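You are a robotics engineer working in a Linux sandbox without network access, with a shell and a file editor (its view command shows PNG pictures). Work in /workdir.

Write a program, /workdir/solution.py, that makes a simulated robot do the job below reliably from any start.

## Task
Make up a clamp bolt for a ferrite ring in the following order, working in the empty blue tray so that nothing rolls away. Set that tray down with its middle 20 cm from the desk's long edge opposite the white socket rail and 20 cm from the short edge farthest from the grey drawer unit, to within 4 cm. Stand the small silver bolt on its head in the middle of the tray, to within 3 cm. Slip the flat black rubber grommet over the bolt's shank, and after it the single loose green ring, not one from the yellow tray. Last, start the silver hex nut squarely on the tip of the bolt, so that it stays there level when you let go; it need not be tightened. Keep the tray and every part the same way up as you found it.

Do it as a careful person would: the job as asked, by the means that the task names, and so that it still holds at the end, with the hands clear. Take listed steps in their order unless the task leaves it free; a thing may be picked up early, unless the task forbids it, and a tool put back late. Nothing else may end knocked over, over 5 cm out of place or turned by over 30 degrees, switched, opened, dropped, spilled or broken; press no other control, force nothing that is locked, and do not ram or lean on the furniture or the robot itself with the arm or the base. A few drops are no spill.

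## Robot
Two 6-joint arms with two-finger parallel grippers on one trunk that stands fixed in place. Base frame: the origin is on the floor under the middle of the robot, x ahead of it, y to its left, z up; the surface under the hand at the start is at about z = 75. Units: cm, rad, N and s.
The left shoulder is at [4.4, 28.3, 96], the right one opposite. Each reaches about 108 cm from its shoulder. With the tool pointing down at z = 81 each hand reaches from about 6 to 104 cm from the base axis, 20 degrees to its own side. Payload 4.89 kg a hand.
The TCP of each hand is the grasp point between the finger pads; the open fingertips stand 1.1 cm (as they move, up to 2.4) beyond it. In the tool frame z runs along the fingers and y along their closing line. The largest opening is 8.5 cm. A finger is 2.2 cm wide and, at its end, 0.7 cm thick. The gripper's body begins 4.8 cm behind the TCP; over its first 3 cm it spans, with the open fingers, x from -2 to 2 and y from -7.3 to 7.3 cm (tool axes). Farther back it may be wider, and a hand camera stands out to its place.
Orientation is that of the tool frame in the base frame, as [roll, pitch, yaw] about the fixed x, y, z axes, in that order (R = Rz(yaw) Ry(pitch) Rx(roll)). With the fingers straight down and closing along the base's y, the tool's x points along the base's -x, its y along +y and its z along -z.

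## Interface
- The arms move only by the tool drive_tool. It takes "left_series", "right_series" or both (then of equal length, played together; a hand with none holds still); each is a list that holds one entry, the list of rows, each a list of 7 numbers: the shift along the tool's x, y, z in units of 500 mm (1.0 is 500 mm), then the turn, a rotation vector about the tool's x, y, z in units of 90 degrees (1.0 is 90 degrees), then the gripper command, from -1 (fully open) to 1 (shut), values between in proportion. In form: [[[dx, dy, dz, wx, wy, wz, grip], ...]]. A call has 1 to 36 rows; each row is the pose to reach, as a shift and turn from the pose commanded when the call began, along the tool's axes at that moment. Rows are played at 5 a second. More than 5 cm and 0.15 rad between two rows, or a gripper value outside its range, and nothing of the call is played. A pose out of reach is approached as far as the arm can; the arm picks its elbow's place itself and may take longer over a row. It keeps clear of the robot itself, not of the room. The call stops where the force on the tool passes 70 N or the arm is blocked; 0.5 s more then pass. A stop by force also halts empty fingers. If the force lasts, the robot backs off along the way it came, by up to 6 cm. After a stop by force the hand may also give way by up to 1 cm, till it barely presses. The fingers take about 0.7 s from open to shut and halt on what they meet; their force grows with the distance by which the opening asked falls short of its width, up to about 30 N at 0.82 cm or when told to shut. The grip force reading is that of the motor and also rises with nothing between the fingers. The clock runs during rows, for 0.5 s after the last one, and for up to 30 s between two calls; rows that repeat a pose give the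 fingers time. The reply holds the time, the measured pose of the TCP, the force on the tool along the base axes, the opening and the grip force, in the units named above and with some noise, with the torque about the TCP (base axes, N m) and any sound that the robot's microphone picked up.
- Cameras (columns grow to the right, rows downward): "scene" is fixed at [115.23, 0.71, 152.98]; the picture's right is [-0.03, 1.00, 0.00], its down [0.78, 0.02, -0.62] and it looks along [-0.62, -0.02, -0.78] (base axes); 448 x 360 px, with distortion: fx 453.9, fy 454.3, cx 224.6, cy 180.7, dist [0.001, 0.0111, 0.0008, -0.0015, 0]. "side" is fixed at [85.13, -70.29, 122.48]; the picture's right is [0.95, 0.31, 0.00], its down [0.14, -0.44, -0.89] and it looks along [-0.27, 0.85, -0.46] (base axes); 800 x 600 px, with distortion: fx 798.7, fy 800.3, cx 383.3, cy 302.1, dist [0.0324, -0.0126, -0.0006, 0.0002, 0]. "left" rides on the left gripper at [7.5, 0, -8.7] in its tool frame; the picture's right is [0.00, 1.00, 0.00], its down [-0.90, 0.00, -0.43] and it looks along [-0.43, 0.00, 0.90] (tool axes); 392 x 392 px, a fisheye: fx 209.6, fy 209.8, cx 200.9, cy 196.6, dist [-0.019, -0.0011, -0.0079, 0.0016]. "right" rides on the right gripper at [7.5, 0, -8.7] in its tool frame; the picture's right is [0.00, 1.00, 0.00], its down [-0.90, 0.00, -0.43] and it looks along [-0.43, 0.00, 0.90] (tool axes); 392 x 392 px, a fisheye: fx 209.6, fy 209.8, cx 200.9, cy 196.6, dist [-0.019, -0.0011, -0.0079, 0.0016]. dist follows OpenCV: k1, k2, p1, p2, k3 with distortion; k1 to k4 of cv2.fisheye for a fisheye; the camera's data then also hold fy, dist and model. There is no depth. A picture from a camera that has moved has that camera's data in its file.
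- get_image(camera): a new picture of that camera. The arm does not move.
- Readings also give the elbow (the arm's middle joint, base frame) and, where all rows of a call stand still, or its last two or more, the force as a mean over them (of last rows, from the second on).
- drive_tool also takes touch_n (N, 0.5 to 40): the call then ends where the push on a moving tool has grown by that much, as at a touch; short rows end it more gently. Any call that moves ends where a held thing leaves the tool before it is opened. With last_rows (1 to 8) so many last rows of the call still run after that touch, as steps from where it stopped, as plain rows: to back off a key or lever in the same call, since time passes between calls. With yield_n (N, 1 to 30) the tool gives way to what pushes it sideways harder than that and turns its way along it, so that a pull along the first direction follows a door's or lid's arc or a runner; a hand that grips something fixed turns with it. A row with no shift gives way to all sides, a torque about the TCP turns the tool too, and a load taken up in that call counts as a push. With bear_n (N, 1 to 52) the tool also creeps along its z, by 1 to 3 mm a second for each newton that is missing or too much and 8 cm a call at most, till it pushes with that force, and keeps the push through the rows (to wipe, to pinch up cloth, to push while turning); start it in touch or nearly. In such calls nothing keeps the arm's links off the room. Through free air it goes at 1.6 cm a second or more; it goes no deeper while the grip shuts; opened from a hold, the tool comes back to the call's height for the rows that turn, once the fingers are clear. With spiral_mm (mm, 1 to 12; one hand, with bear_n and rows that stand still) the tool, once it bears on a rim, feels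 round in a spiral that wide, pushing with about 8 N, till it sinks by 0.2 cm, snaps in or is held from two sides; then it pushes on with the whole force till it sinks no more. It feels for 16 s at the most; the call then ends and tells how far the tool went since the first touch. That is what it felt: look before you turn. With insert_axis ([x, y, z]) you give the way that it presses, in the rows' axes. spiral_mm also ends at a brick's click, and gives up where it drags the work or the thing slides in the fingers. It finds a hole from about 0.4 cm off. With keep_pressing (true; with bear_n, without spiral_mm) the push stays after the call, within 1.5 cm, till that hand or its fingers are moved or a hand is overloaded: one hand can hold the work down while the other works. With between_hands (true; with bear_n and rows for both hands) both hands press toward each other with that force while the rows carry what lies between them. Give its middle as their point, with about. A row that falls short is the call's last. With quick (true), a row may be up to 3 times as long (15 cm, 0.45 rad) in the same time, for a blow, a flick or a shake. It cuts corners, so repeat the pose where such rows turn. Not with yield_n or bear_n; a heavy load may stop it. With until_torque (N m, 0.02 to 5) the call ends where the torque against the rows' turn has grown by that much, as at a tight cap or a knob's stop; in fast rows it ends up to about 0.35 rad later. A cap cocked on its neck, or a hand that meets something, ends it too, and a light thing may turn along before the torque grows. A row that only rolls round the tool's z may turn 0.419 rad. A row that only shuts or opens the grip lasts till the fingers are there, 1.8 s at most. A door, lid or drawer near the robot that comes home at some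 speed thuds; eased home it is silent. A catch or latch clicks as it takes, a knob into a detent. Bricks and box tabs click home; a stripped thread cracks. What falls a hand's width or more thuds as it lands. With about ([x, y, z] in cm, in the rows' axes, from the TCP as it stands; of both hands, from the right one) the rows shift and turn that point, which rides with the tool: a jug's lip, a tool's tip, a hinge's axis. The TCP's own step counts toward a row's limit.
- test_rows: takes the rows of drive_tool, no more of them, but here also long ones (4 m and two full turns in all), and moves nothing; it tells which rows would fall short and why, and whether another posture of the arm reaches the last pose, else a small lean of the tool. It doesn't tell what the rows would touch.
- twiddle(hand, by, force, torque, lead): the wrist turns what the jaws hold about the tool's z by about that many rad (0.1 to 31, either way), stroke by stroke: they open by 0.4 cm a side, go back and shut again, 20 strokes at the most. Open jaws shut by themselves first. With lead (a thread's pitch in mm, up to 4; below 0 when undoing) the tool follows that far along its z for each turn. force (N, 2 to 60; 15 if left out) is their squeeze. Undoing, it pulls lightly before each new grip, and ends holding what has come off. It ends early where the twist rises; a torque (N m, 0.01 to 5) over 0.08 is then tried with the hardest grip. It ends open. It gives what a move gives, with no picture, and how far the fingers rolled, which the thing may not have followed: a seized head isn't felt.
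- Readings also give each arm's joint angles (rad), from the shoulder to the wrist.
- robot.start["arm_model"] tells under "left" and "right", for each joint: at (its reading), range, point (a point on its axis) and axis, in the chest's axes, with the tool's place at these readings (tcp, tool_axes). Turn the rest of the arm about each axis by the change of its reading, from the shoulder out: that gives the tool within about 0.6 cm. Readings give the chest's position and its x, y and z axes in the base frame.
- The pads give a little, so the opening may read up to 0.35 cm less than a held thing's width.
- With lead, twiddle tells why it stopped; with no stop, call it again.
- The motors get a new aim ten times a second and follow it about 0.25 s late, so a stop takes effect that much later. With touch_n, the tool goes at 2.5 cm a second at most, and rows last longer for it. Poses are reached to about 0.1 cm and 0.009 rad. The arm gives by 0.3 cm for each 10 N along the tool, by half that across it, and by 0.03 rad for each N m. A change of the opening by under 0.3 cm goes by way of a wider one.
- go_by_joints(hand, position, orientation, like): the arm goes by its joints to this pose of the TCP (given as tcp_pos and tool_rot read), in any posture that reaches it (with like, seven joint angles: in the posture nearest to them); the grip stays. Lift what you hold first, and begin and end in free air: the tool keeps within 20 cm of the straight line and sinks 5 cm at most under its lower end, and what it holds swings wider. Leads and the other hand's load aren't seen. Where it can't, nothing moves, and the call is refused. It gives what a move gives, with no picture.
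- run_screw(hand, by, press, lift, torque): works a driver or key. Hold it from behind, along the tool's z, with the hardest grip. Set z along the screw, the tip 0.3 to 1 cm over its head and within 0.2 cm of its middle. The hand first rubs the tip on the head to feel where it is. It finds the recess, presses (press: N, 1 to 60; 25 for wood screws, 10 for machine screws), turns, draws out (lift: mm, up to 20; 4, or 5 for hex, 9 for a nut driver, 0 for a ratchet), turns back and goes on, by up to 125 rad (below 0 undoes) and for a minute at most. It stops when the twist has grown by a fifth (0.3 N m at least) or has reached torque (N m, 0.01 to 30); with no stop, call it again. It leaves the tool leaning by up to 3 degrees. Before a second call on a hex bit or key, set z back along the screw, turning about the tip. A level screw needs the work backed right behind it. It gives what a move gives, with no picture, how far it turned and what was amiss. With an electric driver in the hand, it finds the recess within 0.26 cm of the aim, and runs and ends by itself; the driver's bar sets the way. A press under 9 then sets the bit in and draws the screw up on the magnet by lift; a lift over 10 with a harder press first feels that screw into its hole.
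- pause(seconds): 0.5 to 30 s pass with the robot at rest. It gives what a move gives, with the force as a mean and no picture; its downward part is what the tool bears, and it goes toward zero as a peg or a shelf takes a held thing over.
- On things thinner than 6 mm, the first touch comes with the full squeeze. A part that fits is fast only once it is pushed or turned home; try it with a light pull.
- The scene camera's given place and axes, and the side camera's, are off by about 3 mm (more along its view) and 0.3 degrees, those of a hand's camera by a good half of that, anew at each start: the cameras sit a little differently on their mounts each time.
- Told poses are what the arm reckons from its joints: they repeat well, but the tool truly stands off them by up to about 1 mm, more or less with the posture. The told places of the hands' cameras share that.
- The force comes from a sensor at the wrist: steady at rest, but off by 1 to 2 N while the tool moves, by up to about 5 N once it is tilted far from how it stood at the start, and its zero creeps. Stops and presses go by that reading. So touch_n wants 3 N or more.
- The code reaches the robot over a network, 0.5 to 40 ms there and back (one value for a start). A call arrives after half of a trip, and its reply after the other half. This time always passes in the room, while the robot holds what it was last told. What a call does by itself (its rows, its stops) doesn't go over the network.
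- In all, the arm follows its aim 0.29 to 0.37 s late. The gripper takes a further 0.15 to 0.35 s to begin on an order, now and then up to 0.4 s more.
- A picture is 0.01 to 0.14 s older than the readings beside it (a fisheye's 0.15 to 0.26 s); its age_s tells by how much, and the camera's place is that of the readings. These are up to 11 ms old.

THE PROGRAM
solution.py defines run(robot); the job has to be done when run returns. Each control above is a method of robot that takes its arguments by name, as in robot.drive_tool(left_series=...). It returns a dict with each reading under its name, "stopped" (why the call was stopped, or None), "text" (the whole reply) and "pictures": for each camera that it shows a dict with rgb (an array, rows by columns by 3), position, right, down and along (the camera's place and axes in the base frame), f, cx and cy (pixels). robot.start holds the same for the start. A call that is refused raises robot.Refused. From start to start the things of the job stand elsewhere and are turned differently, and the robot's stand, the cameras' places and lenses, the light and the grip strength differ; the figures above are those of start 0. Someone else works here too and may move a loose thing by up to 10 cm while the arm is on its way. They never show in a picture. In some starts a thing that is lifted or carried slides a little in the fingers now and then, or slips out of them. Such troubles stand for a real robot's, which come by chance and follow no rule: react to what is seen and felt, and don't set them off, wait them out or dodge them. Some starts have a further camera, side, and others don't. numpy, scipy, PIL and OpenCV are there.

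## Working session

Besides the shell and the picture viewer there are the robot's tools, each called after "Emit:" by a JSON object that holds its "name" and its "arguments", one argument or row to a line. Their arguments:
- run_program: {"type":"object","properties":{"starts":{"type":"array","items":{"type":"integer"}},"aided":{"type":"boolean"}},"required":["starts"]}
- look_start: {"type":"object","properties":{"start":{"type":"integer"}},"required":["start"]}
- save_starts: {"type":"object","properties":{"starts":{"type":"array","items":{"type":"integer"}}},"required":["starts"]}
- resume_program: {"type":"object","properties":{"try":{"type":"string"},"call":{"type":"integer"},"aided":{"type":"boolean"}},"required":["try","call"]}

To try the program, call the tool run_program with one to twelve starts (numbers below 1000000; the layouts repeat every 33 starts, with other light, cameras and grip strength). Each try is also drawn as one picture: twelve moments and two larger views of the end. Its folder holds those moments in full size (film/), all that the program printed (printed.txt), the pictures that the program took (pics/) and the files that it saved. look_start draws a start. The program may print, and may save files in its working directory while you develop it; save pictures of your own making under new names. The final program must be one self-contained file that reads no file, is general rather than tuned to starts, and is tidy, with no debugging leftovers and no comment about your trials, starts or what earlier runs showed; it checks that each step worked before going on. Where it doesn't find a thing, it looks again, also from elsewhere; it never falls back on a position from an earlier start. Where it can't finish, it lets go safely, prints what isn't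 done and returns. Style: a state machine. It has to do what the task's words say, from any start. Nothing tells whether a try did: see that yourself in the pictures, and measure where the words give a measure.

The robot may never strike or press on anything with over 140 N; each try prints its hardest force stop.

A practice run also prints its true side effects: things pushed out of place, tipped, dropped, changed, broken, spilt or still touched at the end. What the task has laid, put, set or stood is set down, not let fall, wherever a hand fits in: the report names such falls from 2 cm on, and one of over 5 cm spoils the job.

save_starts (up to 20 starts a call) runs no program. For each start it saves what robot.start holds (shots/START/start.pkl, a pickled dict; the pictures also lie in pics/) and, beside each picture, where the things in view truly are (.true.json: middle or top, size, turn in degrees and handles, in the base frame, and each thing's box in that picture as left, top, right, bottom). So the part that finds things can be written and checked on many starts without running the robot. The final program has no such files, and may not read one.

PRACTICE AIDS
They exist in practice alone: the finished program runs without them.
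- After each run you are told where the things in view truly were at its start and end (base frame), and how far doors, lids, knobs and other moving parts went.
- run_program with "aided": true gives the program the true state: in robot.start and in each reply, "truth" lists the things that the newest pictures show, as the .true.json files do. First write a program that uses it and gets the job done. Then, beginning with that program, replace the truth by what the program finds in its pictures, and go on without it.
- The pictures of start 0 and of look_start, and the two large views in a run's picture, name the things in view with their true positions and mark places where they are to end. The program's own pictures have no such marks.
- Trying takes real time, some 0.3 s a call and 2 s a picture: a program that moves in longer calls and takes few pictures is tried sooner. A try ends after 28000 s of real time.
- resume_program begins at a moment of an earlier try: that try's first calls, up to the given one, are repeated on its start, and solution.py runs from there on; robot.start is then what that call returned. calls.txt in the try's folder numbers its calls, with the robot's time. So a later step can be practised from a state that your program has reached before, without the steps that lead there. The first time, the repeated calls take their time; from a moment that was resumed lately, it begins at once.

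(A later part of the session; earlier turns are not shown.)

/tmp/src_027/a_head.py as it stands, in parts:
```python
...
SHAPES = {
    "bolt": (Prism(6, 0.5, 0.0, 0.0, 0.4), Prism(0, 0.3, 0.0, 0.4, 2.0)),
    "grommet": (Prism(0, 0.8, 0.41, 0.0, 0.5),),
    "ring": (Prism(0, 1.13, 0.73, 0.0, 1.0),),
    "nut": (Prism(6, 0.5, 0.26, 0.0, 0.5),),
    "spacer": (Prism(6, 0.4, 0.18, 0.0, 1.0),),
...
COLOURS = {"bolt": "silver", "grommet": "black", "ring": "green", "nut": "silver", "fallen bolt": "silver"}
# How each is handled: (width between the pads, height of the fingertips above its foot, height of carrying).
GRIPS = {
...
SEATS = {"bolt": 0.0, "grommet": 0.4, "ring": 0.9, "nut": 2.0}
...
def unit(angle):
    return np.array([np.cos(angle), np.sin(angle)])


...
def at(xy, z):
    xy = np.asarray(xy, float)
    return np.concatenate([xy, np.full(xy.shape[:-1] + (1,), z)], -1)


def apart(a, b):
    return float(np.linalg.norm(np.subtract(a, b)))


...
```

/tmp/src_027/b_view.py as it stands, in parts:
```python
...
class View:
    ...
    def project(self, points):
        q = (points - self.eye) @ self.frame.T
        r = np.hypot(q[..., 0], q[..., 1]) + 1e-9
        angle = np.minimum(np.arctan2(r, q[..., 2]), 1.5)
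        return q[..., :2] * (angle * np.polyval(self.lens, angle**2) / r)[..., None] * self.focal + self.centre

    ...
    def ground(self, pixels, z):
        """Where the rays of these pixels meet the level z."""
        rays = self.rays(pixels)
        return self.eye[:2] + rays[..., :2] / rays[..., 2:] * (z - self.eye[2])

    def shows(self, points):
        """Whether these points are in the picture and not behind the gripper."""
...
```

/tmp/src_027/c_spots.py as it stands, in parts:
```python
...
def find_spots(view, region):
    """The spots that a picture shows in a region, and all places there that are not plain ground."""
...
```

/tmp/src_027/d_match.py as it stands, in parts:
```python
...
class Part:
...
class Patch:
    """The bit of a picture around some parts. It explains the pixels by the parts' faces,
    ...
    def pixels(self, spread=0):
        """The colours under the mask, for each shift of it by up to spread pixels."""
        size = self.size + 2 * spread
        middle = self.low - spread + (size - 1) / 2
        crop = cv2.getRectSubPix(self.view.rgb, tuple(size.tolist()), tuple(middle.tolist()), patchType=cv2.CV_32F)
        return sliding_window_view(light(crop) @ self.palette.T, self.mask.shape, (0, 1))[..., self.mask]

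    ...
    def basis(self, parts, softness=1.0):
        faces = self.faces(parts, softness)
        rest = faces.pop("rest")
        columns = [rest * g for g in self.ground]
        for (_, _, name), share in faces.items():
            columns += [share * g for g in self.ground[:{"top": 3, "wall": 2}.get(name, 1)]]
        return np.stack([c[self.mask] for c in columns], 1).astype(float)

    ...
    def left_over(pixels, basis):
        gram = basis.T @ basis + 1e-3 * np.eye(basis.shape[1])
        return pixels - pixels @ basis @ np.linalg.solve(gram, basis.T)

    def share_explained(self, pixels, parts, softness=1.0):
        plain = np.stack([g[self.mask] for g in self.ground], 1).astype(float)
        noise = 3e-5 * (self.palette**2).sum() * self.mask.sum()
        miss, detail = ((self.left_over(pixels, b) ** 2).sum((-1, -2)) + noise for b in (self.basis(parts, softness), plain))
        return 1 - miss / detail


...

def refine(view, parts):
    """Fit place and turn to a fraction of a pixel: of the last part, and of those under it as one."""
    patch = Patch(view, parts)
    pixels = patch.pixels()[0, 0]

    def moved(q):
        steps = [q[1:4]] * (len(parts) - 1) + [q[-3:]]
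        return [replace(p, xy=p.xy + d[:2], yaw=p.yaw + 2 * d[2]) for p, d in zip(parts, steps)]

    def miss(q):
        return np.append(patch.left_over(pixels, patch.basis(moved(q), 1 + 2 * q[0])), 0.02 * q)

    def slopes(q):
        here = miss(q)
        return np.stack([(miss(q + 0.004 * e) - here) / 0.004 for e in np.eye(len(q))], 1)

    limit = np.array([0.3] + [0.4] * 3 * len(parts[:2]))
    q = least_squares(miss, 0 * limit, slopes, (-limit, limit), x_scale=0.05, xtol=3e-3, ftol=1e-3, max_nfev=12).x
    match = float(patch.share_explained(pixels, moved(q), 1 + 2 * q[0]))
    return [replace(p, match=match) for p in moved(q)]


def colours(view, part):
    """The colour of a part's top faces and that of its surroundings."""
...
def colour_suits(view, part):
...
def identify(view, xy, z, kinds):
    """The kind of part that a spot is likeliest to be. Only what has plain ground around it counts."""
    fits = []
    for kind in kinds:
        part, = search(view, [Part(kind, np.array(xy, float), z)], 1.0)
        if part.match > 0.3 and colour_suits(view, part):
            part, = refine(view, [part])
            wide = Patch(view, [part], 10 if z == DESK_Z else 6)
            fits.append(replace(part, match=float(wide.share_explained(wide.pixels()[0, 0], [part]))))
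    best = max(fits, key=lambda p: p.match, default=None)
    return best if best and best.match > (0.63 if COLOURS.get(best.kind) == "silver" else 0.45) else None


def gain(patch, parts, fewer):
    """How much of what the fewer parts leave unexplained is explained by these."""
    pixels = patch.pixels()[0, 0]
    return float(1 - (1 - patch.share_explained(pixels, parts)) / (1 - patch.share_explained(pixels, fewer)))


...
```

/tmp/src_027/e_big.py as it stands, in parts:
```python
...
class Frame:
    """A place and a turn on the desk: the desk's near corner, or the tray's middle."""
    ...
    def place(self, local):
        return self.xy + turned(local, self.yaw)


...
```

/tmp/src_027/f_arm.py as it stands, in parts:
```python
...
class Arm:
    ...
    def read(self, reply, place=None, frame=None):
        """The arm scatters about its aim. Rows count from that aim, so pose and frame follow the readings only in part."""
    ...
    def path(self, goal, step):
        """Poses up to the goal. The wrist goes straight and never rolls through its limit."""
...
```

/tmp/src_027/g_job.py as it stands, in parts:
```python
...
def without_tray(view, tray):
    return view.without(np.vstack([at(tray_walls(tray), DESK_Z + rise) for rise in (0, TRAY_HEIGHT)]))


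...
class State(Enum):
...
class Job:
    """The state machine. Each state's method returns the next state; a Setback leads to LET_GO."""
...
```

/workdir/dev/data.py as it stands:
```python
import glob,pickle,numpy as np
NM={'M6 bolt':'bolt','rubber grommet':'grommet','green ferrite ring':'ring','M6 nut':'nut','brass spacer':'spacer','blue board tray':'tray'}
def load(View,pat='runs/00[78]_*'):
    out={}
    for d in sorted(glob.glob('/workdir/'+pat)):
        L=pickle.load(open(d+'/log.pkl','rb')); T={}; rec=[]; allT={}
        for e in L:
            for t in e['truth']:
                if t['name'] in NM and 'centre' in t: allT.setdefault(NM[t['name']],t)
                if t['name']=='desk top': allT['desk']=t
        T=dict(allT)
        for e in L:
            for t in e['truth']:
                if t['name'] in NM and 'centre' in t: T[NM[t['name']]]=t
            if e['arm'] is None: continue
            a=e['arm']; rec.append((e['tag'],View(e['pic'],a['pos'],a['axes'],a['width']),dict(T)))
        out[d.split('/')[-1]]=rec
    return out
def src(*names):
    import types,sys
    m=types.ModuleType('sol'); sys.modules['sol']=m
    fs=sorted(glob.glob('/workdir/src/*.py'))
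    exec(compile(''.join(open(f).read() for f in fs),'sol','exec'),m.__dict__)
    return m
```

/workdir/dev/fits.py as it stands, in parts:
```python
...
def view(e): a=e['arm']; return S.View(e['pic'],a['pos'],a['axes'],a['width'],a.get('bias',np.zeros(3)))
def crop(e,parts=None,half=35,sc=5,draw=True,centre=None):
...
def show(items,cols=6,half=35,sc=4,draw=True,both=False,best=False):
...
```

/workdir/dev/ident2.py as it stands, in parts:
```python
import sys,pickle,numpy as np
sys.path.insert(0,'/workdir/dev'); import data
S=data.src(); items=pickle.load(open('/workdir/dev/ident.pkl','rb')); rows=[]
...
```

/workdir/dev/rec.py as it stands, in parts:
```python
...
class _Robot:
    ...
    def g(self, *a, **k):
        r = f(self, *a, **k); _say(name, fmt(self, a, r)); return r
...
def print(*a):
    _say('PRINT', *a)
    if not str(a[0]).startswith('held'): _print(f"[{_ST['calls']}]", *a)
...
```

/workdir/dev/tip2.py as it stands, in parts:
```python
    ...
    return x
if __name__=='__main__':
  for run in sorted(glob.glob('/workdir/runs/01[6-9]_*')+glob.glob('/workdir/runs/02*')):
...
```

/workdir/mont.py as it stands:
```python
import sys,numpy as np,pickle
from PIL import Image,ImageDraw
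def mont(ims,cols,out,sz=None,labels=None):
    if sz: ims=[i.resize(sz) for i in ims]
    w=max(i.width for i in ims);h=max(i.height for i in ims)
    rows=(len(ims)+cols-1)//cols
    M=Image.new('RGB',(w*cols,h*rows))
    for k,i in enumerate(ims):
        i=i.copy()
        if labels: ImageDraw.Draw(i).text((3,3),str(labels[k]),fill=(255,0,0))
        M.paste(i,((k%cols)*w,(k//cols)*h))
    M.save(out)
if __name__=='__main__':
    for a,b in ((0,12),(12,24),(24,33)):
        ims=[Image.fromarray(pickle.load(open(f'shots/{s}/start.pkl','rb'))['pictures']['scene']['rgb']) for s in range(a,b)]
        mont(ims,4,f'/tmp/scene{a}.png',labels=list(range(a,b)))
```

```bash
cd /workdir; f() { sed -E 's/ g\([0-9.,-]+\) n\(.*$//; s/locate\/look_closely\/look_at/lk/' $1 | grep -v "inspect ()\|let_go\|lower" | cut -c1-170; }; f runs/028_start6/trace.txt | sed -n 8,200p; echo; f runs/028_start0/trace.txt | sed -n 8,200p | grep "pick\|fallen"
```

```text
[30 87s] pick bolt right h0.17 t0.00 al0.0 turns1 -> [ 89.53 -15.64] b(89.4,-15.6,76.0)
[36 111s] SLIDE bolt [-1.87 -0.51  0.38] tilt 97 w 1.6
[36 111s] PRINT STAND_BOLT: test drop ('bolt', 'tray', -0.8)
[42 125s]   #7 lk spacer(95.15,-16.91) m0.37
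[42 125s]   #7 lk fallen bolt(95.29,-17.43) m0.66
[44 132s]   #8 lk fallen bolt(64.33,-1.51) m0.79
[44 132s] locate ('bolt', 'fallen bolt') fallen bolt [64.33 -1.51] m0.71
[47 139s]   #9 stand_bolt/pick/measure fallen bolt(64.19,-1.47) m0.92
[52 157s] close True w1.12 gf26.3
[52 157s] pick fallen bolt right h4.40 t0.00 al0.0 turns1 -> [64.22 -1.48] b(64.2,-1.3,75.7,T97)
[57 176s] stand_bolt () -> INSPECT b(67.0,-3.6,75.7,T97)
[62 181s]   #11 lk fallen bolt(68.52,-3.01) m0.94
[62 181s] locate ('bolt', 'fallen bolt') fallen bolt [68.52 -3.01] m0.85
[65 185s]   #12 stand_bolt/pick/measure fallen bolt(68.59,-3.00) m0.92
[70 203s] close True w1.15 gf26.0
[70 203s] pick fallen bolt right h0.47 t0.00 al0.0 turns1 -> [68.59 -2.99] b(67.0,-3.6,75.7,T97)
[75 221s] stand_bolt () -> INSPECT b(68.7,-4.1,75.7,T97)
[80 230s]   #14 lk fallen bolt(69.01,-4.13) m0.95
[80 230s] locate ('bolt', 'fallen bolt') fallen bolt [69.01 -4.13] m0.92
[83 235s]   #15 stand_bolt/pick/measure fallen bolt(68.83,-4.23) m0.92
[88 253s] close True w1.12 gf26.1
[88 253s] pick fallen bolt right h5.85 t0.00 al0.0 turns1 -> [68.83 -4.23] b(68.7,-4.2,75.7,T97)
[93 272s] stand_bolt () -> INSPECT b(66.9,-3.5,75.7,T97)
[98 281s]   #17 lk fallen bolt(68.40,-4.30) m0.95
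[98 281s] locate ('bolt', 'fallen bolt') fallen bolt [68.4 -4.3] m0.90
[101 286s]   #18 stand_bolt/pick/measure fallen bolt(67.97,-4.27) m0.82
[106 304s] close True w1.15 gf26.4
[106 304s] pick fallen bolt right h5.88 t0.00 al0.0 turns1 -> [67.97 -4.27] b(66.7,-3.7,75.7,T97)
[111 323s] stand_bolt () -> INSPECT b(68.0,-3.9,75.7,T97)
[116 332s]   #20 lk fallen bolt(68.28,-3.94) m0.96
[116 332s] locate ('bolt', 'fallen bolt') fallen bolt [68.28 -3.94] m0.93
[119 337s]   #21 stand_bolt/pick/measure fallen bolt(68.22,-4.04) m0.93
[124 354s] close True w1.12 gf27.8
[124 354s] pick fallen bolt right h5.91 t0.00 al0.0 turns1 -> [68.22 -4.05] b(68.0,-4.0,75.7,T97)
[129 374s] stand_bolt () -> INSPECT b(66.9,-3.5,75.7,T97)
[134 383s]   #23 lk fallen bolt(67.15,-3.45) m0.93
[134 383s] locate ('bolt', 'fallen bolt') fallen bolt [67.15 -3.45] m0.93
[137 391s]   #24 stand_bolt/pick/measure fallen bolt(66.88,-3.35) m0.87
[142 410s] close True w0.61 gf42.2
[142 410s] pick fallen bolt right h2.73 t-0.95 al0.3 turns1 -> [66.87 -3.36] b(66.9,-3.5,75.7,T97)
[145 427s] SLIDE bolt [ 0.05 -0.15  0.2 ] tilt 91 w 0.61
[149 441s] SLIDE bolt [-1.35 -0.05  0.42] tilt 97 w 1.6
[149 441s] PRINT STAND_BOLT: test drop ('bolt', 'desk', -0.8)
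[155 454s]   #26 lk spacer(64.02,7.70) m0.83
[155 454s]   #26 lk fallen bolt(63.74,7.90) m0.94
[157 457s]   #27 lk spacer(58.43,-6.94) m0.45
[157 457s]   #27 lk fallen bolt(59.83,-8.21) m0.56
[159 459s]   #28 lk spacer(57.72,-2.66) m0.43
[159 459s]   #28 lk fallen bolt(57.27,-3.76) m0.60
[161 462s]   #29 lk bolt(59.44,1.14) m0.50
[161 462s]   #29 lk spacer(59.17,1.00) m0.55
[161 462s]   #29 lk fallen bolt(59.31,0.53) m0.58
[163 467s]   #30 lk bolt(92.49,-12.33) m0.79
[163 467s]   #30 lk nut(92.47,-12.36) m0.84
[163 467s]   #30 lk fallen bolt(92.59,-12.89) m0.75
[165 472s]   #31 lk nut(66.64,-11.97) m0.38
[165 472s]   #31 lk spacer(67.26,-12.07) m0.41
[167 476s]   #32 lk fallen bolt(64.50,-13.97) m0.50
[189 524s] scan (0.0,)
[191 527s]   #43 lk bolt(92.43,-11.97) m0.87
[191 527s]   #43 lk nut(92.41,-12.00) m0.92
[191 527s]   #43 lk fallen bolt(93.22,-11.97) m0.79
[194 539s]   #44 lk spacer(96.78,-2.44) m0.90
[194 539s]   #44 lk fallen bolt(96.98,-1.69) m0.78
[197 550s]   #45 lk spacer(74.53,-0.13) m0.52
[197 550s]   #45 lk fallen bolt(74.30,1.66) m0.46
[200 561s]   #46 lk spacer(78.70,28.52) m0.36
[200 561s]   #46 lk fallen bolt(79.22,27.35) m0.50
[202 564s]   #47 lk bolt(71.91,11.87) m0.52
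[202 564s]   #47 lk nut(70.98,10.73) m0.62
[202 564s]   #47 lk spacer(70.75,10.71) m0.54
[202 564s]   #47 lk fallen bolt(70.74,10.33) m0.68
[204 567s]   #48 lk bolt(62.45,6.27) m0.72
[204 567s]   #48 lk nut(62.94,6.02) m0.69
[204 567s]   #48 lk spacer(62.81,6.11) m0.70
[204 567s]   #48 lk fallen bolt(63.11,6.74) m0.91
[204 567s] locate ('bolt', 'fallen bolt') fallen bolt [63.11  6.74] m0.87
[207 573s]   #49 stand_bolt/pick/measure fallen bolt(63.07,6.57) m0.84
[212 592s] close True w1.15 gf24.3
[212 592s] pick fallen bolt left h7.81 t0.00 al0.0 turns1 -> [63.06  6.57] b(63.1,6.5,75.4,T97)
[217 609s] stand_bolt () -> INSPECT b(67.0,-3.8,75.7,T97)
[220 613s] PRINT Giving up at STAND_BOLT.
[221 617s] PRINT Not done: bolt, grommet, ring, nut

[29 86s] pick bolt left h0.70 t0.00 al0.0 turns1 -> [85.65  3.27] b(85.6,3.3,76.0)
[40 116s]   #7 lk fallen bolt(84.98,-18.79) m0.81
[42 121s]   #8 lk fallen bolt(63.26,-3.65) m0.97
[42 121s] locate ('bolt', 'fallen bolt') fallen bolt [63.26 -3.65] m0.96
[45 130s]   #9 stand_bolt/pick/measure fallen bolt(63.21,-3.14) m0.95
[50 149s] pick fallen bolt right h4.09 t0.00 al0.0 turns1 -> [63.2  -3.13] b(63.1,-3.3,75.7,T98)
[60 173s]   #11 lk fallen bolt(63.31,-7.32) m0.93
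[60 173s] locate ('bolt', 'fallen bolt') fallen bolt [63.31 -7.32] m0.91
[63 182s]   #12 stand_bolt/pick/measure fallen bolt(63.80,-7.06) m0.88
[69 207s] pick fallen bolt right h2.73 t-0.95 al0.3 turns1 -> [63.8  -7.06] b(63.7,-7.0,75.7,T98)
[81 243s]   #14 lk fallen bolt(60.19,-18.17) m0.92
[81 243s] locate ('bolt', 'fallen bolt') fallen bolt [ 60.19 -18.17] m0.89
[84 249s]   #15 stand_bolt/pick/measure fallen bolt(60.27,-18.54) m0.92
[89 267s] pick fallen bolt right h0.41 t0.00 al0.0 turns1 -> [ 60.28 -18.57] b(60.7,-18.4,75.4,T97)
[99 290s]   #17 lk fallen bolt(63.42,-7.46) m0.95
[99 290s] locate ('bolt', 'fallen bolt') fallen bolt [63.42 -7.46] m0.91
[102 296s]   #18 stand_bolt/pick/measure fallen bolt(63.44,-7.36) m0.91
[108 316s] pick fallen bolt right h5.96 t-0.95 al0.3 turns1 -> [63.44 -7.34] b(63.7,-7.4,75.7,T98)
```

```bash
cd /workdir; python - <<'E'
import sys; sys.path.insert(0,'dev')
from fits import *
show([('028_start6',[8,9,11,12,14,15,17,18,20,23,24,26,48,49]),('028_start0',[8,9,11,12,14,17])],cols=8,half=24,sc=4,both=True,best=True)
E
```

```text
(no output)
```

View /tmp/v.png

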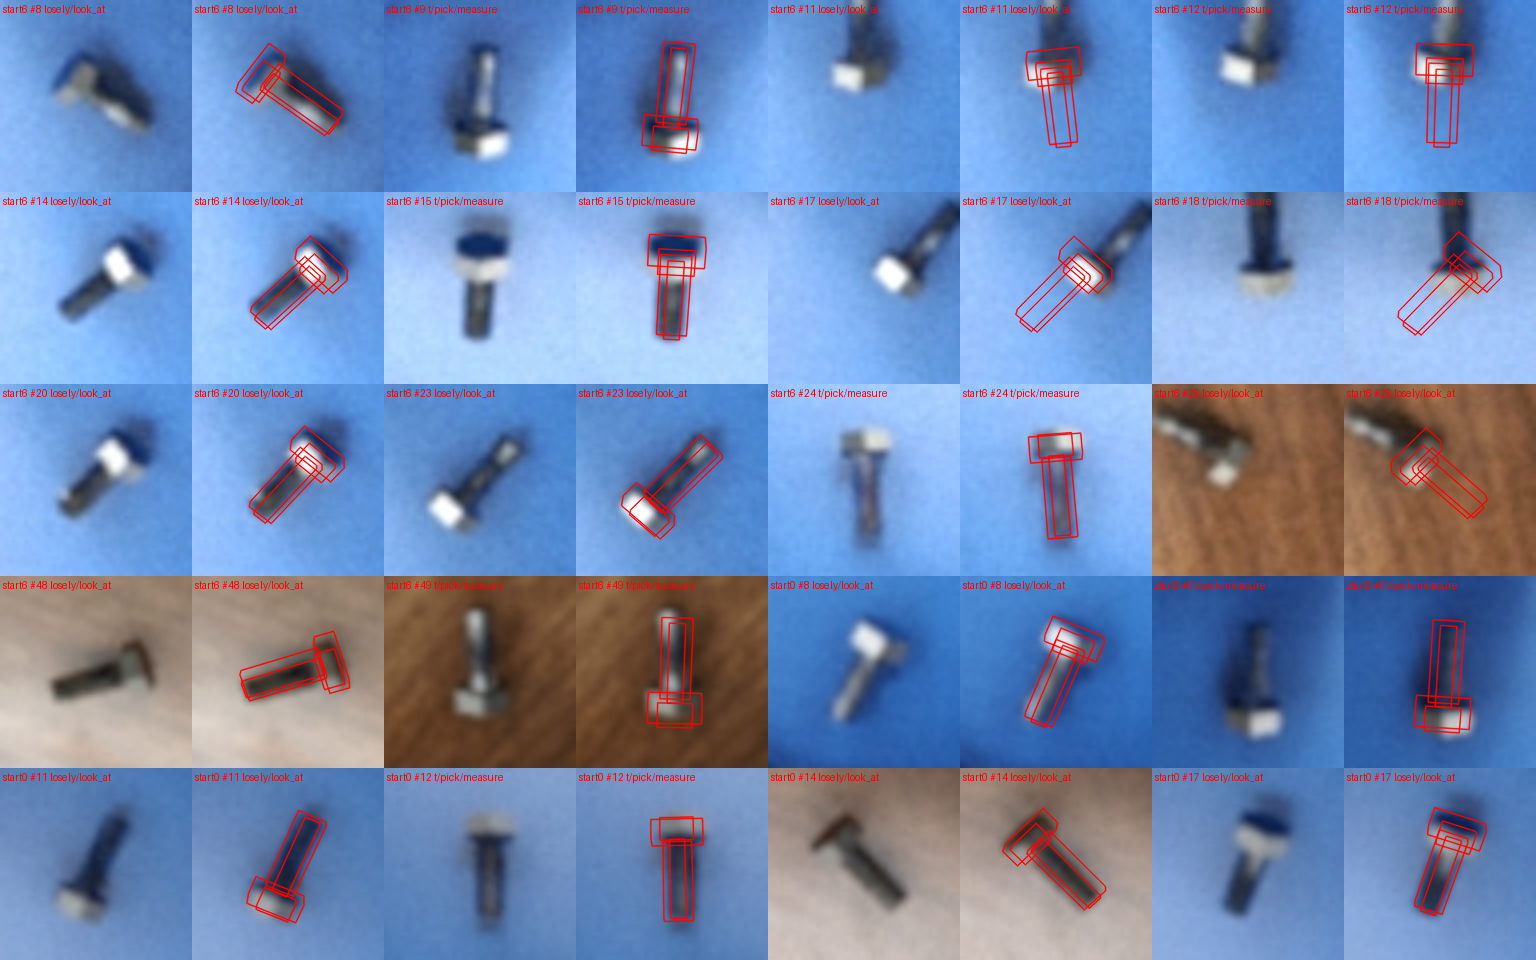

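```bash
cd /workdir; cat dev/ident2.py; cat dev/ident3.py; cat > dev/fallen.py <<'E'
import sys,glob,time; sys.path.insert(0,'/workdir/dev')
from fits import *
from dataclasses import replace
def cases():
    for f in sorted(glob.glob('runs/02[89]*/log.pkl')+glob.glob('runs/03*/log.pkl')):
        L=pickle.load(open(f,'rb'))
        for i,e in enumerate(L):
            b=e['T'].get('bolt')
            if not b or b['tilt']<80 or not ('look_closely' in e['tag'] or 'measure' in e['tag']): continue
            v=view(e); c=np.array(b['centre'])
            if not v.shows(c) or S.apart(v.eye,c)>22 or np.linalg.norm(v.project(c)-[200,190])>90: continue
            t=e['T']['tray']; tray=S.Frame(np.array(t['centre'][:2]),np.radians(t['yaw']))
            z=S.TRAY_FLOOR if c[2]>75.55 else S.DESK_Z
            yield f.split('/')[1],i,e,(S.without_tray(v,tray) if z==75 else v),c[:2],z
def search(view,parts,within,power):
    lead=parts[0]; place=S.at(lead.xy,lead.z+.4); spread=int(np.ceil(within*view.focal[0]/S.apart(place,view.eye)))
    yaws=lead.yaw+np.arange(18)*np.pi/9; trials=[[replace(lead,yaw=y)] for y in yaws]
    patch=S.Patch(view,sum(trials,[])); pixels=patch.pixels(spread)
    plain=np.stack([g[patch.mask] for g in patch.ground],1).astype(float); detail=(patch.left_over(pixels,plain)**2).sum((-1,-2))
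    sc=np.array([patch.share_explained(pixels,t) for t in trials]); out=[]
    for p in power:
        k,dv,du=np.unravel_index((np.maximum(sc,0)*detail**p).argmax(),sc.shape)
        shift=view.ground(view.project(place)+[du-spread,dv-spread],place[2])-lead.xy
        out.append(replace(trials[k][0],xy=lead.xy+shift,match=float(sc[k,dv,du])))
    return out
if __name__=='__main__':
    rng=np.random.default_rng(0); E=[]
    for run,i,e,v,c,z in cases():
        for rep in range(2):
            seed=c+.6*S.unit(rng.uniform(0,6.3))
            E.append([S.apart(p.xy,c) for p in search(v,[S.Part('fallen bolt',seed,z)],1.0,(0,.15,.3,.5,1))])
            if max(E[-1])>.6: print(run,i,np.round(E[-1],2))
    E=np.array(E); print(len(E),(E>.6).sum(0),np.median(E,0).round(2))
E
python dev/fallen.py
```

```text
import sys,pickle,numpy as np
sys.path.insert(0,'/workdir/dev'); import data
S=data.src(); items=pickle.load(open('/workdir/dev/ident.pkl','rb')); rows=[]
for n,(pic,tcp,axes,op,xy,lab,src) in list(enumerate(items))[int(sys.argv[1])::2]:
    v=S.View(pic,tcp,axes,op); r={}
    px=v.rgb[tuple(v.project(S.at(xy+[1.5,0],75)).astype(int)[::-1])]
    z=75.2 if px[2]>1.3*px[0] else 75.
    for k in S.SHAPES:
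        S.EPS=2e-4
        p=S.search(v,[S.Part(k,np.array(xy),z)],1.0)[0]
        if p.match<.25: continue
        ok=S.colour_suits(v,p); m0=p.match
        if not ok and k!=lab: continue
        p=S.refine(v,[p])[0]; r[k]=dict(p=vars(p),ok=ok,m0=m0,m=p.match,col=S.colours(v,p))
        for e in (1,2,4):
            S.EPS=e*1e-4; P=S.Patch(v,[p],10 if z==75 else 6); r[k][e]=float(P.share_explained(P.pixels()[0,0],[p]))
    rows.append((lab,src,z,r,n))
pickle.dump(rows,open(f'/workdir/dev/ident2_{sys.argv[1]}.pkl','wb'))
import pickle,numpy as np,collections
R=sum((pickle.load(open(f'/workdir/dev/ident2_{i}.pkl','rb')) for i in (0,1)),[])
for e in (1,2,4):
  for fallen in (0,1):
    print('eps',e,'fallen',fallen)
    B=[]
    for lab,src,z,r,n in R:
        c={k:v[e] for k,v in r.items() if v['ok'] and v['m0']>.3 and (fallen or k!='fallen bolt')}
        k=max(c,key=c.get) if c else None; B.append((lab,k,c.get(k,0),n))
    for k in ('bolt','grommet','ring','nut','fallen bolt')[4*fallen:4+fallen]:
        pos=sorted(round(s,2) for l,b,s,n in B if l==k==b); miss=[(b,round(s,2),n) for l,b,s,n in B if l==k!=b]; neg=sorted(((round(s,2),l,n) for l,b,s,n in B if l!=k==b),reverse=True)
        print(' ',k,len(pos),'lowest',pos[:5],'miss',miss[:6],'false',neg[:6])
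028_start6 15 [1.44 0.21 0.21 0.21 0.29]
028_start6 17 [1.72 0.18 0.18 0.18 0.24]
028_start6 26 [1.49 0.33 0.33 0.33 0.39]
028_start6 49 [1.07 0.27 0.27 0.27 0.27]
64 [4 0 0 0 0] [0.27 0.26 0.26 0.25 0.26]
```

```bash
cd /workdir; python - <<'E'
p='src/d_match.py'; s=open(p).read()
old=s[s.index("    def share_explained("):s.index("def refine(")]
new='''    def unexplained(self, pixels, parts=(), softness=1.0):
        plain = np.stack([g[self.mask] for g in self.ground], 1).astype(float)
        noise = 3e-5 * (self.palette**2).sum() * self.mask.sum()
        return (self.left_over(pixels, self.basis(parts, softness) if parts else plain) ** 2).sum((-1, -2)) + noise

    def share_explained(self, pixels, parts, softness=1.0):
        return 1 - self.unexplained(pixels, parts, softness) / self.unexplained(pixels)


def search(view, parts, within):
    """Shift the parts together, by up to so many cm, and turn the first, to where they suit the picture best."""
    lead = parts[0]
    place, sides = at(lead.xy, lead.z + 0.4), SHAPES[lead.kind][0].sides
    spread = int(np.ceil(within * view.focal[0] / apart(place, view.eye)))
    yaws = lead.yaw + np.arange({0: 1, 4: 18, 6: 3}[sides]) * np.pi / 9
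    trials = [[replace(lead, yaw=yaw), *parts[1:]] for yaw in yaws]
    patch = Patch(view, sum(trials, []))
    pixels = patch.pixels(spread)
    detail = patch.unexplained(pixels)
    scores = np.array([1 - patch.unexplained(pixels, trial) / detail for trial in trials])
    weights = detail**0.3 if sides == 4 else 1.0  # or else a long part is matched to one end of itself
    k, dv, du = np.unravel_index((scores * weights).argmax(), scores.shape)
    shift = view.ground(view.project(place) + [du - spread, dv - spread], place[2]) - lead.xy
    return [replace(p, xy=p.xy + shift, match=float(scores[k, dv, du])) for p in trials[k]]


'''
s=s.replace(old,new)
s=s.replace("return float(1 - (1 - patch.share_explained(pixels, parts)) / (1 - patch.share_explained(pixels, fewer)))","return float(1 - patch.unexplained(pixels, parts) / patch.unexplained(pixels, fewer))")
open(p,'w').write(s)
E
cat > dev/fallen2.py <<'E'
import sys; sys.path.insert(0,'/workdir/dev')
from fallen import *
def row(v,seed,z):
    o=[]
    for k in ('fallen bolt','bolt','nut','spacer','grommet'):
        p,=S.search(v,[S.Part(k,seed,z)],1.0); ok=S.colour_suits(v,p); p,=S.refine(v,[p]); w=S.Patch(v,[p],10 if z==75 else 6)
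        o.append(f"{k[0]}{float(w.share_explained(w.pixels()[0,0],[p])):.2f}{' ' if ok else 'x'}")
    return ' '.join(o)
for run,i,e,v,c,z in cases():
    if 'look_closely' in e['tag']: print(run,i,z,row(v,c+.3,z))
for run,i in (('028_start0',7),('028_start6',7),('028_start6',30),('028_start6',43)):
    e=pickle.load(open(f'runs/{run}/log.pkl','rb'))[i]; v=view(e); c=np.array(e['T']['nut']['centre'][:2]); print('nut',run,i,row(v,c+.2,75.),np.round(S.colours(v,S.search(v,[S.Part('nut',c)],1.)[0]),2).tolist())
E
python dev/fallen2.py
```

```text
028_start0 8 75.2 f0.96  b0.70x n0.65x s0.74x g0.71x
028_start0 11 75.2 f0.91  b0.65x n0.67x s0.64x g0.45x
028_start0 14 75.0 f0.89  b0.55  n0.47  s0.44x g0.47x
028_start0 17 75.2 f0.91  b0.76x n0.60x s0.66x g0.53x
028_start12 10 75.2 f0.90  b0.84  n0.77x s0.76x g0.74x
028_start12 13 75.2 f0.93  b0.76x n0.67x s0.70x g0.60x
028_start12 16 75.0 f0.87  b0.62x n0.58  s0.58  g0.55x
028_start12 19 75.2 f0.95  b0.88x n0.89x s0.87x g0.80x
028_start6 8 75.2 f0.75  b0.57x n0.57x s0.52x g0.42x
028_start6 11 75.2 f0.86  b0.76x n0.82x s0.75x g0.70x
028_start6 14 75.2 f0.92  b0.68x n0.65x s0.71x g0.57x
028_start6 17 75.2 f0.90  b0.83x n0.85x s0.81x g0.80x
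028_start6 20 75.2 f0.92  b0.73x n0.68x s0.75x g0.61x
028_start6 23 75.2 f0.93  b0.85x n0.85x s0.81x g0.75x
028_start6 26 75.0 f0.78  b0.57x n0.61x s0.67  g0.26x
028_start6 29 75.0 f0.83  b0.28x n0.20x s0.30  g0.34x
028_start6 48 75.0 f0.87  b0.38  n0.38  s0.35  g0.52x
nut 028_start0 7 f0.65  b0.65  n0.77  s0.68x g0.45x [[0.95, 0.93, 0.91], [0.76, 0.71, 0.69]]
nut 028_start6 7 f0.74  b0.88x n0.91  s0.85  g0.64x [[0.62, 0.59, 0.55], [0.6, 0.42, 0.3]]
nut 028_start6 30 f0.67  b0.77  n0.84  s0.75x g0.60x [[1.02, 1.02, 1.01], [0.82, 0.7, 0.62]]
nut 028_start6 43 f0.71  b0.86  n0.89  s0.81x g0.67x [[0.72, 0.69, 0.66], [0.76, 0.58, 0.42]]
```

```bash
cd /workdir; python - <<'E'
import sys; sys.path.insert(0,'dev')
from fits import *
e=pickle.load(open('runs/028_start0/log.pkl','rb'))[7]; v=view(e); t=e['T']['tray']; tray=S.Frame(np.array(t['centre'][:2]),np.radians(t['yaw']))
v=S.without_tray(v,tray); c=np.array(e['T']['nut']['centre'][:2])
sp=[s for s in S.find_spots(v,lambda xy:np.ones(xy.shape[:2],bool))[0] if S.apart(s.xy,c)<3]; print(c,sp)
for seed in (c,c+.2,sp[0].xy if sp else c):
  for k in ('nut','bolt','fallen bolt'):
    p,=S.search(v,[S.Part(k,seed)],1.); print(k,p.xy.round(2),round(p.match,2),S.colour_suits(v,p),np.round(S.colours(v,p),2).tolist())
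  print(S.identify(v,seed,75.,{'nut','bolt','fallen bolt','spacer'}))
crop(e,[S.Part('nut',c)],30,6,False).save('/tmp/v.png')
E
```

```text
[ 84.6 -18.5] [Spot(xy=array([ 84.38066033, -18.60244534]), colour='silver', weight=0.6590400338172913)]
nut [ 84.51 -18.66] 0.9 True [[0.95, 0.93, 0.91], [0.76, 0.71, 0.69]]
bolt [ 84.35 -18.58] 0.69 True [[0.89, 0.87, 0.85], [0.78, 0.72, 0.7]]
fallen bolt [ 85.03 -18.82] 0.72 True [[0.85, 0.82, 0.8], [0.8, 0.75, 0.73]]
Part(kind='nut', xy=array([ 84.52957244, -18.66230918]), z=75.0, yaw=np.float64(0.5643915991301581), match=0.7744240968976339)
nut [ 84.54 -18.62] 0.87 True [[0.93, 0.91, 0.89], [0.76, 0.71, 0.69]]
bolt [ 84.37 -18.62] 0.7 True [[0.91, 0.88, 0.86], [0.78, 0.73, 0.7]]
fallen bolt [ 85.06 -18.78] 0.71 True [[0.85, 0.81, 0.79], [0.79, 0.75, 0.73]]
Part(kind='nut', xy=array([ 84.53207361, -18.66177652]), z=75.0, yaw=np.float64(0.5788510949672102), match=0.7749967025611463)
nut [ 84.55 -18.68] 0.88 True [[0.93, 0.91, 0.89], [0.77, 0.72, 0.7]]
bolt [ 84.38 -18.6 ] 0.72 True [[0.9, 0.87, 0.85], [0.78, 0.73, 0.71]]
fallen bolt [ 85.07 -18.77] 0.71 True [[0.85, 0.81, 0.79], [0.79, 0.75, 0.73]]
Part(kind='nut', xy=array([ 84.5317046, -18.662038 ]), z=75.0, yaw=np.float64(0.5771576144770152), match=0.7750222974324484)
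```

View /tmp/v.png

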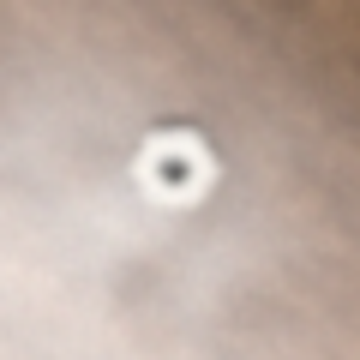

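```bash
cd /workdir; python - <<'E'
p='src/d_match.py'; s=open(p).read()
s=s.replace('''    return best if best and best.match > (0.63 if COLOURS.get(best.kind) == "silver" else 0.45) else None''','''    return best if best and best.match > LEAST_MATCH[best.kind] else None''')
open(p,'w').write(s)
p='src/a_head.py'; s=open(p).read()
s=s.replace('''# How each is handled:''','''LEAST_MATCH = {"bolt": 0.63, "grommet": 0.45, "ring": 0.45, "nut": 0.63, "spacer": 0.45, "fallen bolt": 0.7}
# How each is handled:''')
open(p,'w').write(s)
E
cat dev/quick.py dev/drops.py > dev/x31.py; cat >> dev/x31.py <<'E'
_SEED=0
_DROPS=[]; _PLANS=[[('grommet',w,0) for w in ('inner','outer',1.25,'rim','corner',.8)],[('ring',w,0) for w in ('inner','outer',2.0,'rim','corner',.9)],[('nut',w,0) for w in ('inner','outer',1.7,'rim','corner',1.0)]]
_qd=Job.find_desk
def _qd2(self):
    r=_qd(self); _DROPS.extend(_PLANS[{76.2:0,82.7:1,70.9:2}[_T['tray']['centre'][0]]]); return r
Job.find_desk=_qd2
def _END(j,r):
    if not _DROPS and _ST.get('k',9)<len(j.stack): return State.DONE
    if _DROPS: _ST['k']=list(SEATS).index(_DROPS[0][0])
    return r
Job.TRIES=22
E
./build.sh dev dev/x31.py
```

```text
1485 solution.py
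```

Emit:
{"name": "run_program", "arguments": {
  "starts": [0,6,12],
  "aided": true
}}

```text
start 0: the program ran to its end; ended at 2957 s after 1197 calls; force stops 0; side effects: none; picture: runs/029_start0/film.png
truly, at the start (base frame, cm): blue board tray middle [76.2, 15.3, 76.1], turned -121.0 degrees; desk top top [120.2, 21.2, 75.0], turned -135.0 degrees; M6 bolt middle [85.6, 3.4, 76.0], turned 61.0 degrees; blue board tray top [76.2, 15.3, 75.2], turned -121.0 degrees; rubber grommet middle [68.4, 4.8, 75.2], turned -36.0 degrees; green ferrite ring middle [82.4, -0.3, 75.5], turned -39.0 degrees; M6 nut middle [84.6, -18.5, 75.2], turned 61.0 degrees; green plug middle [83.6, -35.4, 75.3], turned -98.0 degrees; brass spacer middle [84.8, -8.6, 75.5], turned -135.0 degrees; transformer wire middle [85.6, -39.5, 75.3]; transformer wire middle [85.9, -39.5, 75.3]; driver dust cap middle [88.3, -37.3, 75.8], turned -43.0 degrees; gate transformer board middle [83.8, -44.4, 76.4], turned 40.0 degrees; driver board middle [90.8, -35.0, 76.0], turned 47.0 degrees; power bridge board middle [95.4, -40.6, 77.8], turned 45.0 degrees
truly, at the end (base frame, cm): blue board tray middle [64.1, -7.0, 76.1], turned 169.0 degrees; desk top top [120.2, 21.2, 75.0], turned -135.0 degrees; M6 bolt middle [63.8, -7.6, 76.2], turned -8.0 degrees; blue board tray top [64.1, -7.0, 75.2], turned 169.0 degrees; rubber grommet middle [58.7, -1.6, 75.5], turned -68.0 degrees; green ferrite ring middle [82.4, -0.3, 75.5], turned -39.0 degrees; M6 nut middle [84.6, -18.5, 75.2], turned 61.0 degrees; blue plug middle [83.3, -48.8, 76.0], turned -131.0 degrees
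truly, parts that move: bench supply voltage knob turns from 0 (shut) to 270 (open) degrees: 0 at the start, 0 to 0 on the way, 0 at the end; bench supply current limit knob turns from 0 (shut) to 270 (open) degrees: 135 at the start, 135 to 135 on the way, 135 at the end; bench supply power button slides from 0 (shut) to 2 (open) mm: -0 at the start, -0 to -0 on the way, -0 at the end; pulse rate knob turns from 0 (shut) to 270 (open) degrees: 0 at the start, 0 to 0 on the way, 0 at the end; yellow-ringed fibre plug's bayonet sleeve turns from 90 (shut) to 0 (open) degrees: 0 at the start, 0 to 0 on the way, 0 at the end; kit tester function knob turns from 0 (shut) to 270 (open) degrees: 0 at the start, 0 to 0 on the way, 0 at the end; kit tester power button slides from 0 (shut) to 2 (open) mm: -0 at the start, -0 to -0 on the way, -0 at the end; pulse box power button slides from 0 (shut) to 2 (open) mm: -0 at the start, -0 to -0 on the way, -0 at the end
SLIDE [80 234s] SLIDE grommet [ 0.   -0.01  2.39] tilt 0 w 2.6
[80] ADD_GROMMET: test drop ('grommet', 'inner', 0)
   lies [0.6 4.4] 75.5 tilt 0 ADD_GROMMET 1
SLIDE [150 426s] SLIDE grommet [-0.2   0.    2.79] tilt 0 w 2.57
[150] ADD_GROMMET: test drop ('grommet', 'outer', 0)
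   lies [-4.2  6.3] 75.2 tilt 0 ADD_GROMMET 1
SLIDE [220 611s] SLIDE grommet [ 0.05 -0.06  2.24] tilt 15 w 2.48
[220] ADD_GROMMET: test drop ('grommet', 1.25, 0)
   lies [0.4 1.7] 75.7 tilt 15 ADD_GROMMET 1
[296] ADD_GROMMET: the grommet is nowhere to be seen
SLIDE [366 974s] SLIDE grommet [1.5  0.86 2.73] tilt 180 w 2.57
[366] ADD_GROMMET: test drop ('grommet', 'rim', 0)
   lies [-0.3  7.2] 75.2 tilt 180 ADD_GROMMET 1
SLIDE [436 1168s] SLIDE grommet [-0.02 -0.04  2.39] tilt 180 w 2.57
[436] ADD_GROMMET: test drop ('grommet', 'corner', 0)
   lies [ 6.3 -4.4] 75.5 tilt 180 ADD_GROMMET 1
[496] ADD_GROMMET: the fingers did not get down beside the grommet
[570] ADD_GROMMET: the grommet is nowhere to be seen
[613] ADD_GROMMET: the fingers did not get down beside the grommet
[656] ADD_GROMMET: the fingers did not get down beside the grommet
[723] ADD_GROMMET: the grommet is nowhere to be seen
[770] ADD_GROMMET: the fingers did not get down beside the grommet
[840] ADD_GROMMET: the grommet is nowhere to be seen
[918] ADD_GROMMET: the grommet is nowhere to be seen
[964] ADD_GROMMET: the fingers did not get down beside the grommet
[1032] ADD_GROMMET: the fingers did not get down beside the grommet
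[1114] ADD_GROMMET: the grommet is nowhere to be seen
[1186] ADD_GROMMET: the grommet is nowhere to be seen
[1195] Giving up at ADD_GROMMET.
[1197] Not done: grommet, ring, nut
b(63.8,-7.6,76.2) g(58.7,-1.6,75.5,T180) n(84.6,-18.5,75.2) r(82.4,-0.3,75.5) t(64.1,-7.0,76.1) calls 1197 pics 389 cpu 195

start 6: the program ran to its end; ended at 1083 s after 474 calls; force stops 0; side effects: none; picture: runs/029_start6/film.png
truly, at the start (base frame, cm): blue board tray middle [82.7, 27.3, 76.1], turned -107.0 degrees; desk top top [123.7, 24.8, 75.0], turned -135.0 degrees; M6 bolt middle [89.4, -15.5, 76.0], turned 82.0 degrees; blue board tray top [82.7, 27.3, 75.2], turned -107.0 degrees; rubber grommet middle [92.7, 11.1, 75.2], turned -79.0 degrees; green ferrite ring middle [88.7, -24.2, 75.5], turned -84.0 degrees; M6 nut middle [95.4, -17.4, 75.2], turned 47.0 degrees; green plug middle [87.1, -31.9, 75.3], turned -98.0 degrees; gate transformer board middle [87.4, -40.8, 76.4], turned 40.0 degrees; blue plug middle [86.8, -45.3, 76.0], turned -131.0 degrees; transformer wire middle [89.1, -36.0, 75.3]; transformer wire middle [89.4, -35.9, 75.3]; driver dust cap middle [91.8, -33.8, 75.8], turned -43.0 degrees; pulse rate knob middle [90.0, -46.3, 76.2], turned to 0.0 degrees (shut 0.0, open 270.0); driver board middle [94.4, -31.5, 76.0], turned 47.0 degrees; pulse width knob middle [91.1, -47.5, 76.2], turned to 0.0 degrees (shut 0.0, open 270.0)
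truly, at the end (base frame, cm): blue board tray middle [69.8, 3.5, 76.1], turned -10.0 degrees; desk top top [123.7, 24.8, 75.0], turned -135.0 degrees; M6 bolt middle [70.3, 3.8, 76.2], turned -111.0 degrees; blue board tray top [69.8, 3.5, 75.2], turned -10.0 degrees; rubber grommet middle [70.3, 3.7, 75.9], turned -118.0 degrees; green ferrite ring middle [71.3, -3.5, 75.5], turned -55.0 degrees; M6 nut middle [95.4, -17.4, 75.2], turned 47.0 degrees
truly, parts that move: pulse rate knob turns from 0 (shut) to 270 (open) degrees: 0 at the start, 0 to 0 on the way, 0 at the end; pulse width knob turns from 0 (shut) to 270 (open) degrees: 0 at the start, 0 to 0 on the way, 0 at the end; bench supply voltage knob turns from 0 (shut) to 270 (open) degrees: 0 at the start, 0 to 0 on the way, 0 at the end; bench supply current limit knob turns from 0 (shut) to 270 (open) degrees: 135 at the start, 135 to 135 on the way, 135 at the end; bench supply power button slides from 0 (shut) to 2 (open) mm: -0 at the start, -0 to -0 on the way, -0 at the end; kit tester function knob turns from 0 (shut) to 270 (open) degrees: 0 at the start, 0 to 0 on the way, 0 at the end
[75] ADD_GROMMET: the grommet is no longer where it was
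SLIDE [210 554s] SLIDE ring [-0.05  0.02  2.75] tilt 0 w 3.46
[210] ADD_RING: test drop ('ring', 'inner', 0)
   lies [0.8 4. ] 75.7 tilt 0 ADD_RING 2
SLIDE [272 712s] SLIDE ring [ 0.05 -0.07  3.  ] tilt 0 w 3.36
[272] ADD_RING: test drop ('ring', 'outer', 0)
   lies [-3.   6.9] 75.5 tilt 0 ADD_RING 2
[306] SET_TRAY: it is out of reach
[314] SET_TRAY: it is out of reach
[322] SET_TRAY: it is out of reach
[330] SET_TRAY: it is out of reach
[338] SET_TRAY: it is out of reach
[346] SET_TRAY: it is out of reach
[354] SET_TRAY: it is out of reach
[362] SET_TRAY: it is out of reach
[371] SET_TRAY: it is out of reach
[379] SET_TRAY: it is out of reach
[387] SET_TRAY: it is out of reach
[395] SET_TRAY: it is out of reach
[403] SET_TRAY: it is out of reach
[411] SET_TRAY: it is out of reach
[419] SET_TRAY: it is out of reach
[427] SET_TRAY: it is out of reach
[435] SET_TRAY: it is out of reach
[443] SET_TRAY: it is out of reach
[452] SET_TRAY: it is out of reach
[460] SET_TRAY: it is out of reach
[469] SET_TRAY: it is out of reach
[473] Giving up at SET_TRAY.
[474] Not done: tray, bolt, grommet, ring, nut
b(70.3,3.8,76.2) g(70.3,3.7,75.9) n(95.4,-17.4,75.2) r(71.3,-3.5,75.5) t(69.8,3.5,76.1) calls 474 pics 123 cpu 51

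start 12: the program ran to its end; ended at 5181 s after 2135 calls; force stops 0; side effects: nut tipped; spacer tipped; spacer was pushed out of place; picture: runs/029_start12/film.png
truly, at the start (base frame, cm): blue board tray middle [70.9, 21.4, 76.1], turned 161.0 degrees; desk top top [113.1, 21.2, 75.0], turned -135.0 degrees; M6 bolt middle [81.0, 9.1, 76.0], turned -59.0 degrees; blue board tray top [70.9, 21.4, 75.2], turned 161.0 degrees; rubber grommet middle [89.7, -11.5, 75.2], turned -88.0 degrees; green ferrite ring middle [75.3, 8.1, 75.5], turned 139.0 degrees; M6 nut middle [75.6, -20.4, 75.2], turned 137.0 degrees; green plug middle [76.5, -35.4, 75.3], turned -98.0 degrees; transformer wire middle [78.5, -39.5, 75.3]; transformer wire middle [78.8, -39.5, 75.3]; gate transformer board middle [76.8, -44.4, 76.4], turned 40.0 degrees; driver board middle [83.8, -35.0, 76.0], turned 47.0 degrees; blue plug middle [76.2, -48.8, 76.0], turned -131.0 degrees; brass spacer middle [81.3, -4.9, 75.5], turned -135.0 degrees; 4A gate lead plug middle [88.0, -31.8, 75.3], turned -155.0 degrees; power bridge board middle [88.3, -40.6, 77.8], turned 45.0 degrees
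truly, at the end (base frame, cm): blue board tray middle [56.5, -7.0, 76.1], turned 141.0 degrees; desk top top [113.1, 21.2, 75.0], turned -135.0 degrees; M6 bolt middle [56.4, -6.8, 76.2], turned -81.0 degrees; blue board tray top [56.5, -7.0, 75.2], turned 141.0 degrees; rubber grommet middle [56.3, -6.8, 75.9], turned -90.0 degrees; green ferrite ring middle [56.4, -6.8, 76.6], turned 110.0 degrees; M6 nut middle [48.2, -4.2, 75.2], turned -63.0 degrees; blue plug middle [76.2, -48.8, 76.0], turned -131.0 degrees; gate transformer board middle [76.8, -44.4, 76.4], turned 40.0 degrees; green plug middle [76.5, -35.4, 75.3], turned -98.0 degrees; transformer wire middle [78.5, -39.5, 75.3]; transformer wire middle [78.8, -39.5, 75.3]; red pulse box middle [82.5, -49.2, 76.1], turned 45.0 degrees; feedback sense lead middle [82.7, -53.0, 75.5]; overcurrent sense lead middle [82.8, -52.6, 75.5]
truly, parts that move: pulse rate knob turns from 0 (shut) to 270 (open) degrees: 0 at the start, 0 to 0 on the way, 0 at the end; bench supply voltage knob turns from 0 (shut) to 270 (open) degrees: 0 at the start, 0 to 0 on the way, 0 at the end; bench supply current limit knob turns from 0 (shut) to 270 (open) degrees: 135 at the start, 135 to 135 on the way, 135 at the end; bench supply power button slides from 0 (shut) to 2 (open) mm: -0 at the start, -0 to -0 on the way, -0 at the end; kit tester function knob turns from 0 (shut) to 270 (open) degrees: 0 at the start, 0 to 0 on the way, 0 at the end; yellow-ringed fibre plug's bayonet sleeve turns from 90 (shut) to 0 (open) degrees: 0 at the start, 0 to 0 on the way, 0 at the end; plain fibre plug's bayonet sleeve turns from 90 (shut) to 0 (open) degrees: -0 at the start, -0 to -0 on the way, -0 at the end; kit tester power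 button slides from 0 (shut) to 2 (open) mm: -0 at the start, -0 to -0 on the way, -0 at the end
SLIDE [184 494s] SLIDE nut [-0.02 -1.47  2.42] tilt 180 w 2.04
[184] START_NUT: test drop ('nut', 'inner', 0)
   lies [-1.1 -3.2] 75.5 tilt 180 START_NUT 3
SLIDE [239 641s] SLIDE nut [ 0.09 -0.06  2.78] tilt 180 w 2.04
[239] START_NUT: test drop ('nut', 'outer', 0)
   lies [8.  3.1] 75.2 tilt 180 START_NUT 3
[257] START_NUT: the fingers did not get down beside the nut
[329] START_NUT: the fingers did not get down beside the nut
[437] START_NUT: the nut is nowhere to be seen
[542] START_NUT: the nut is nowhere to be seen
[560] START_NUT: the fingers did not get down beside the nut
[667] START_NUT: the nut is nowhere to be seen
[774] START_NUT: the nut is nowhere to be seen
[874] START_NUT: the nut is nowhere to be seen
[989] START_NUT: the nut is nowhere to be seen
SLIDE [1102 2508s] SLIDE nut [  8.35 -22.16   0.06] tilt 180 w 0.79
[1103] START_NUT: test drop ('nut', 1.7, 0)
   lies [8.1 3.1] 75.2 tilt 180 START_NUT 3
[1205] START_NUT: the nut is nowhere to be seen
[1319] START_NUT: the nut is nowhere to be seen
[1437] START_NUT: the nut is nowhere to be seen
[1544] START_NUT: the nut is nowhere to be seen
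[1664] START_NUT: the nut is nowhere to be seen
[1787] START_NUT: the nut is nowhere to be seen
[1896] START_NUT: the nut is nowhere to be seen
[2018] START_NUT: the nut is nowhere to be seen
[2123] START_NUT: the nut is nowhere to be seen
[2133] Giving up at START_NUT.
[2135] Not done: nut
b(56.4,-6.8,76.2) g(56.3,-6.8,75.9) n(48.2,-4.2,75.2,T180) r(56.4,-6.8,76.6) t(56.5,-7.0,76.1) calls 2135 pics 820 cpu 569
```

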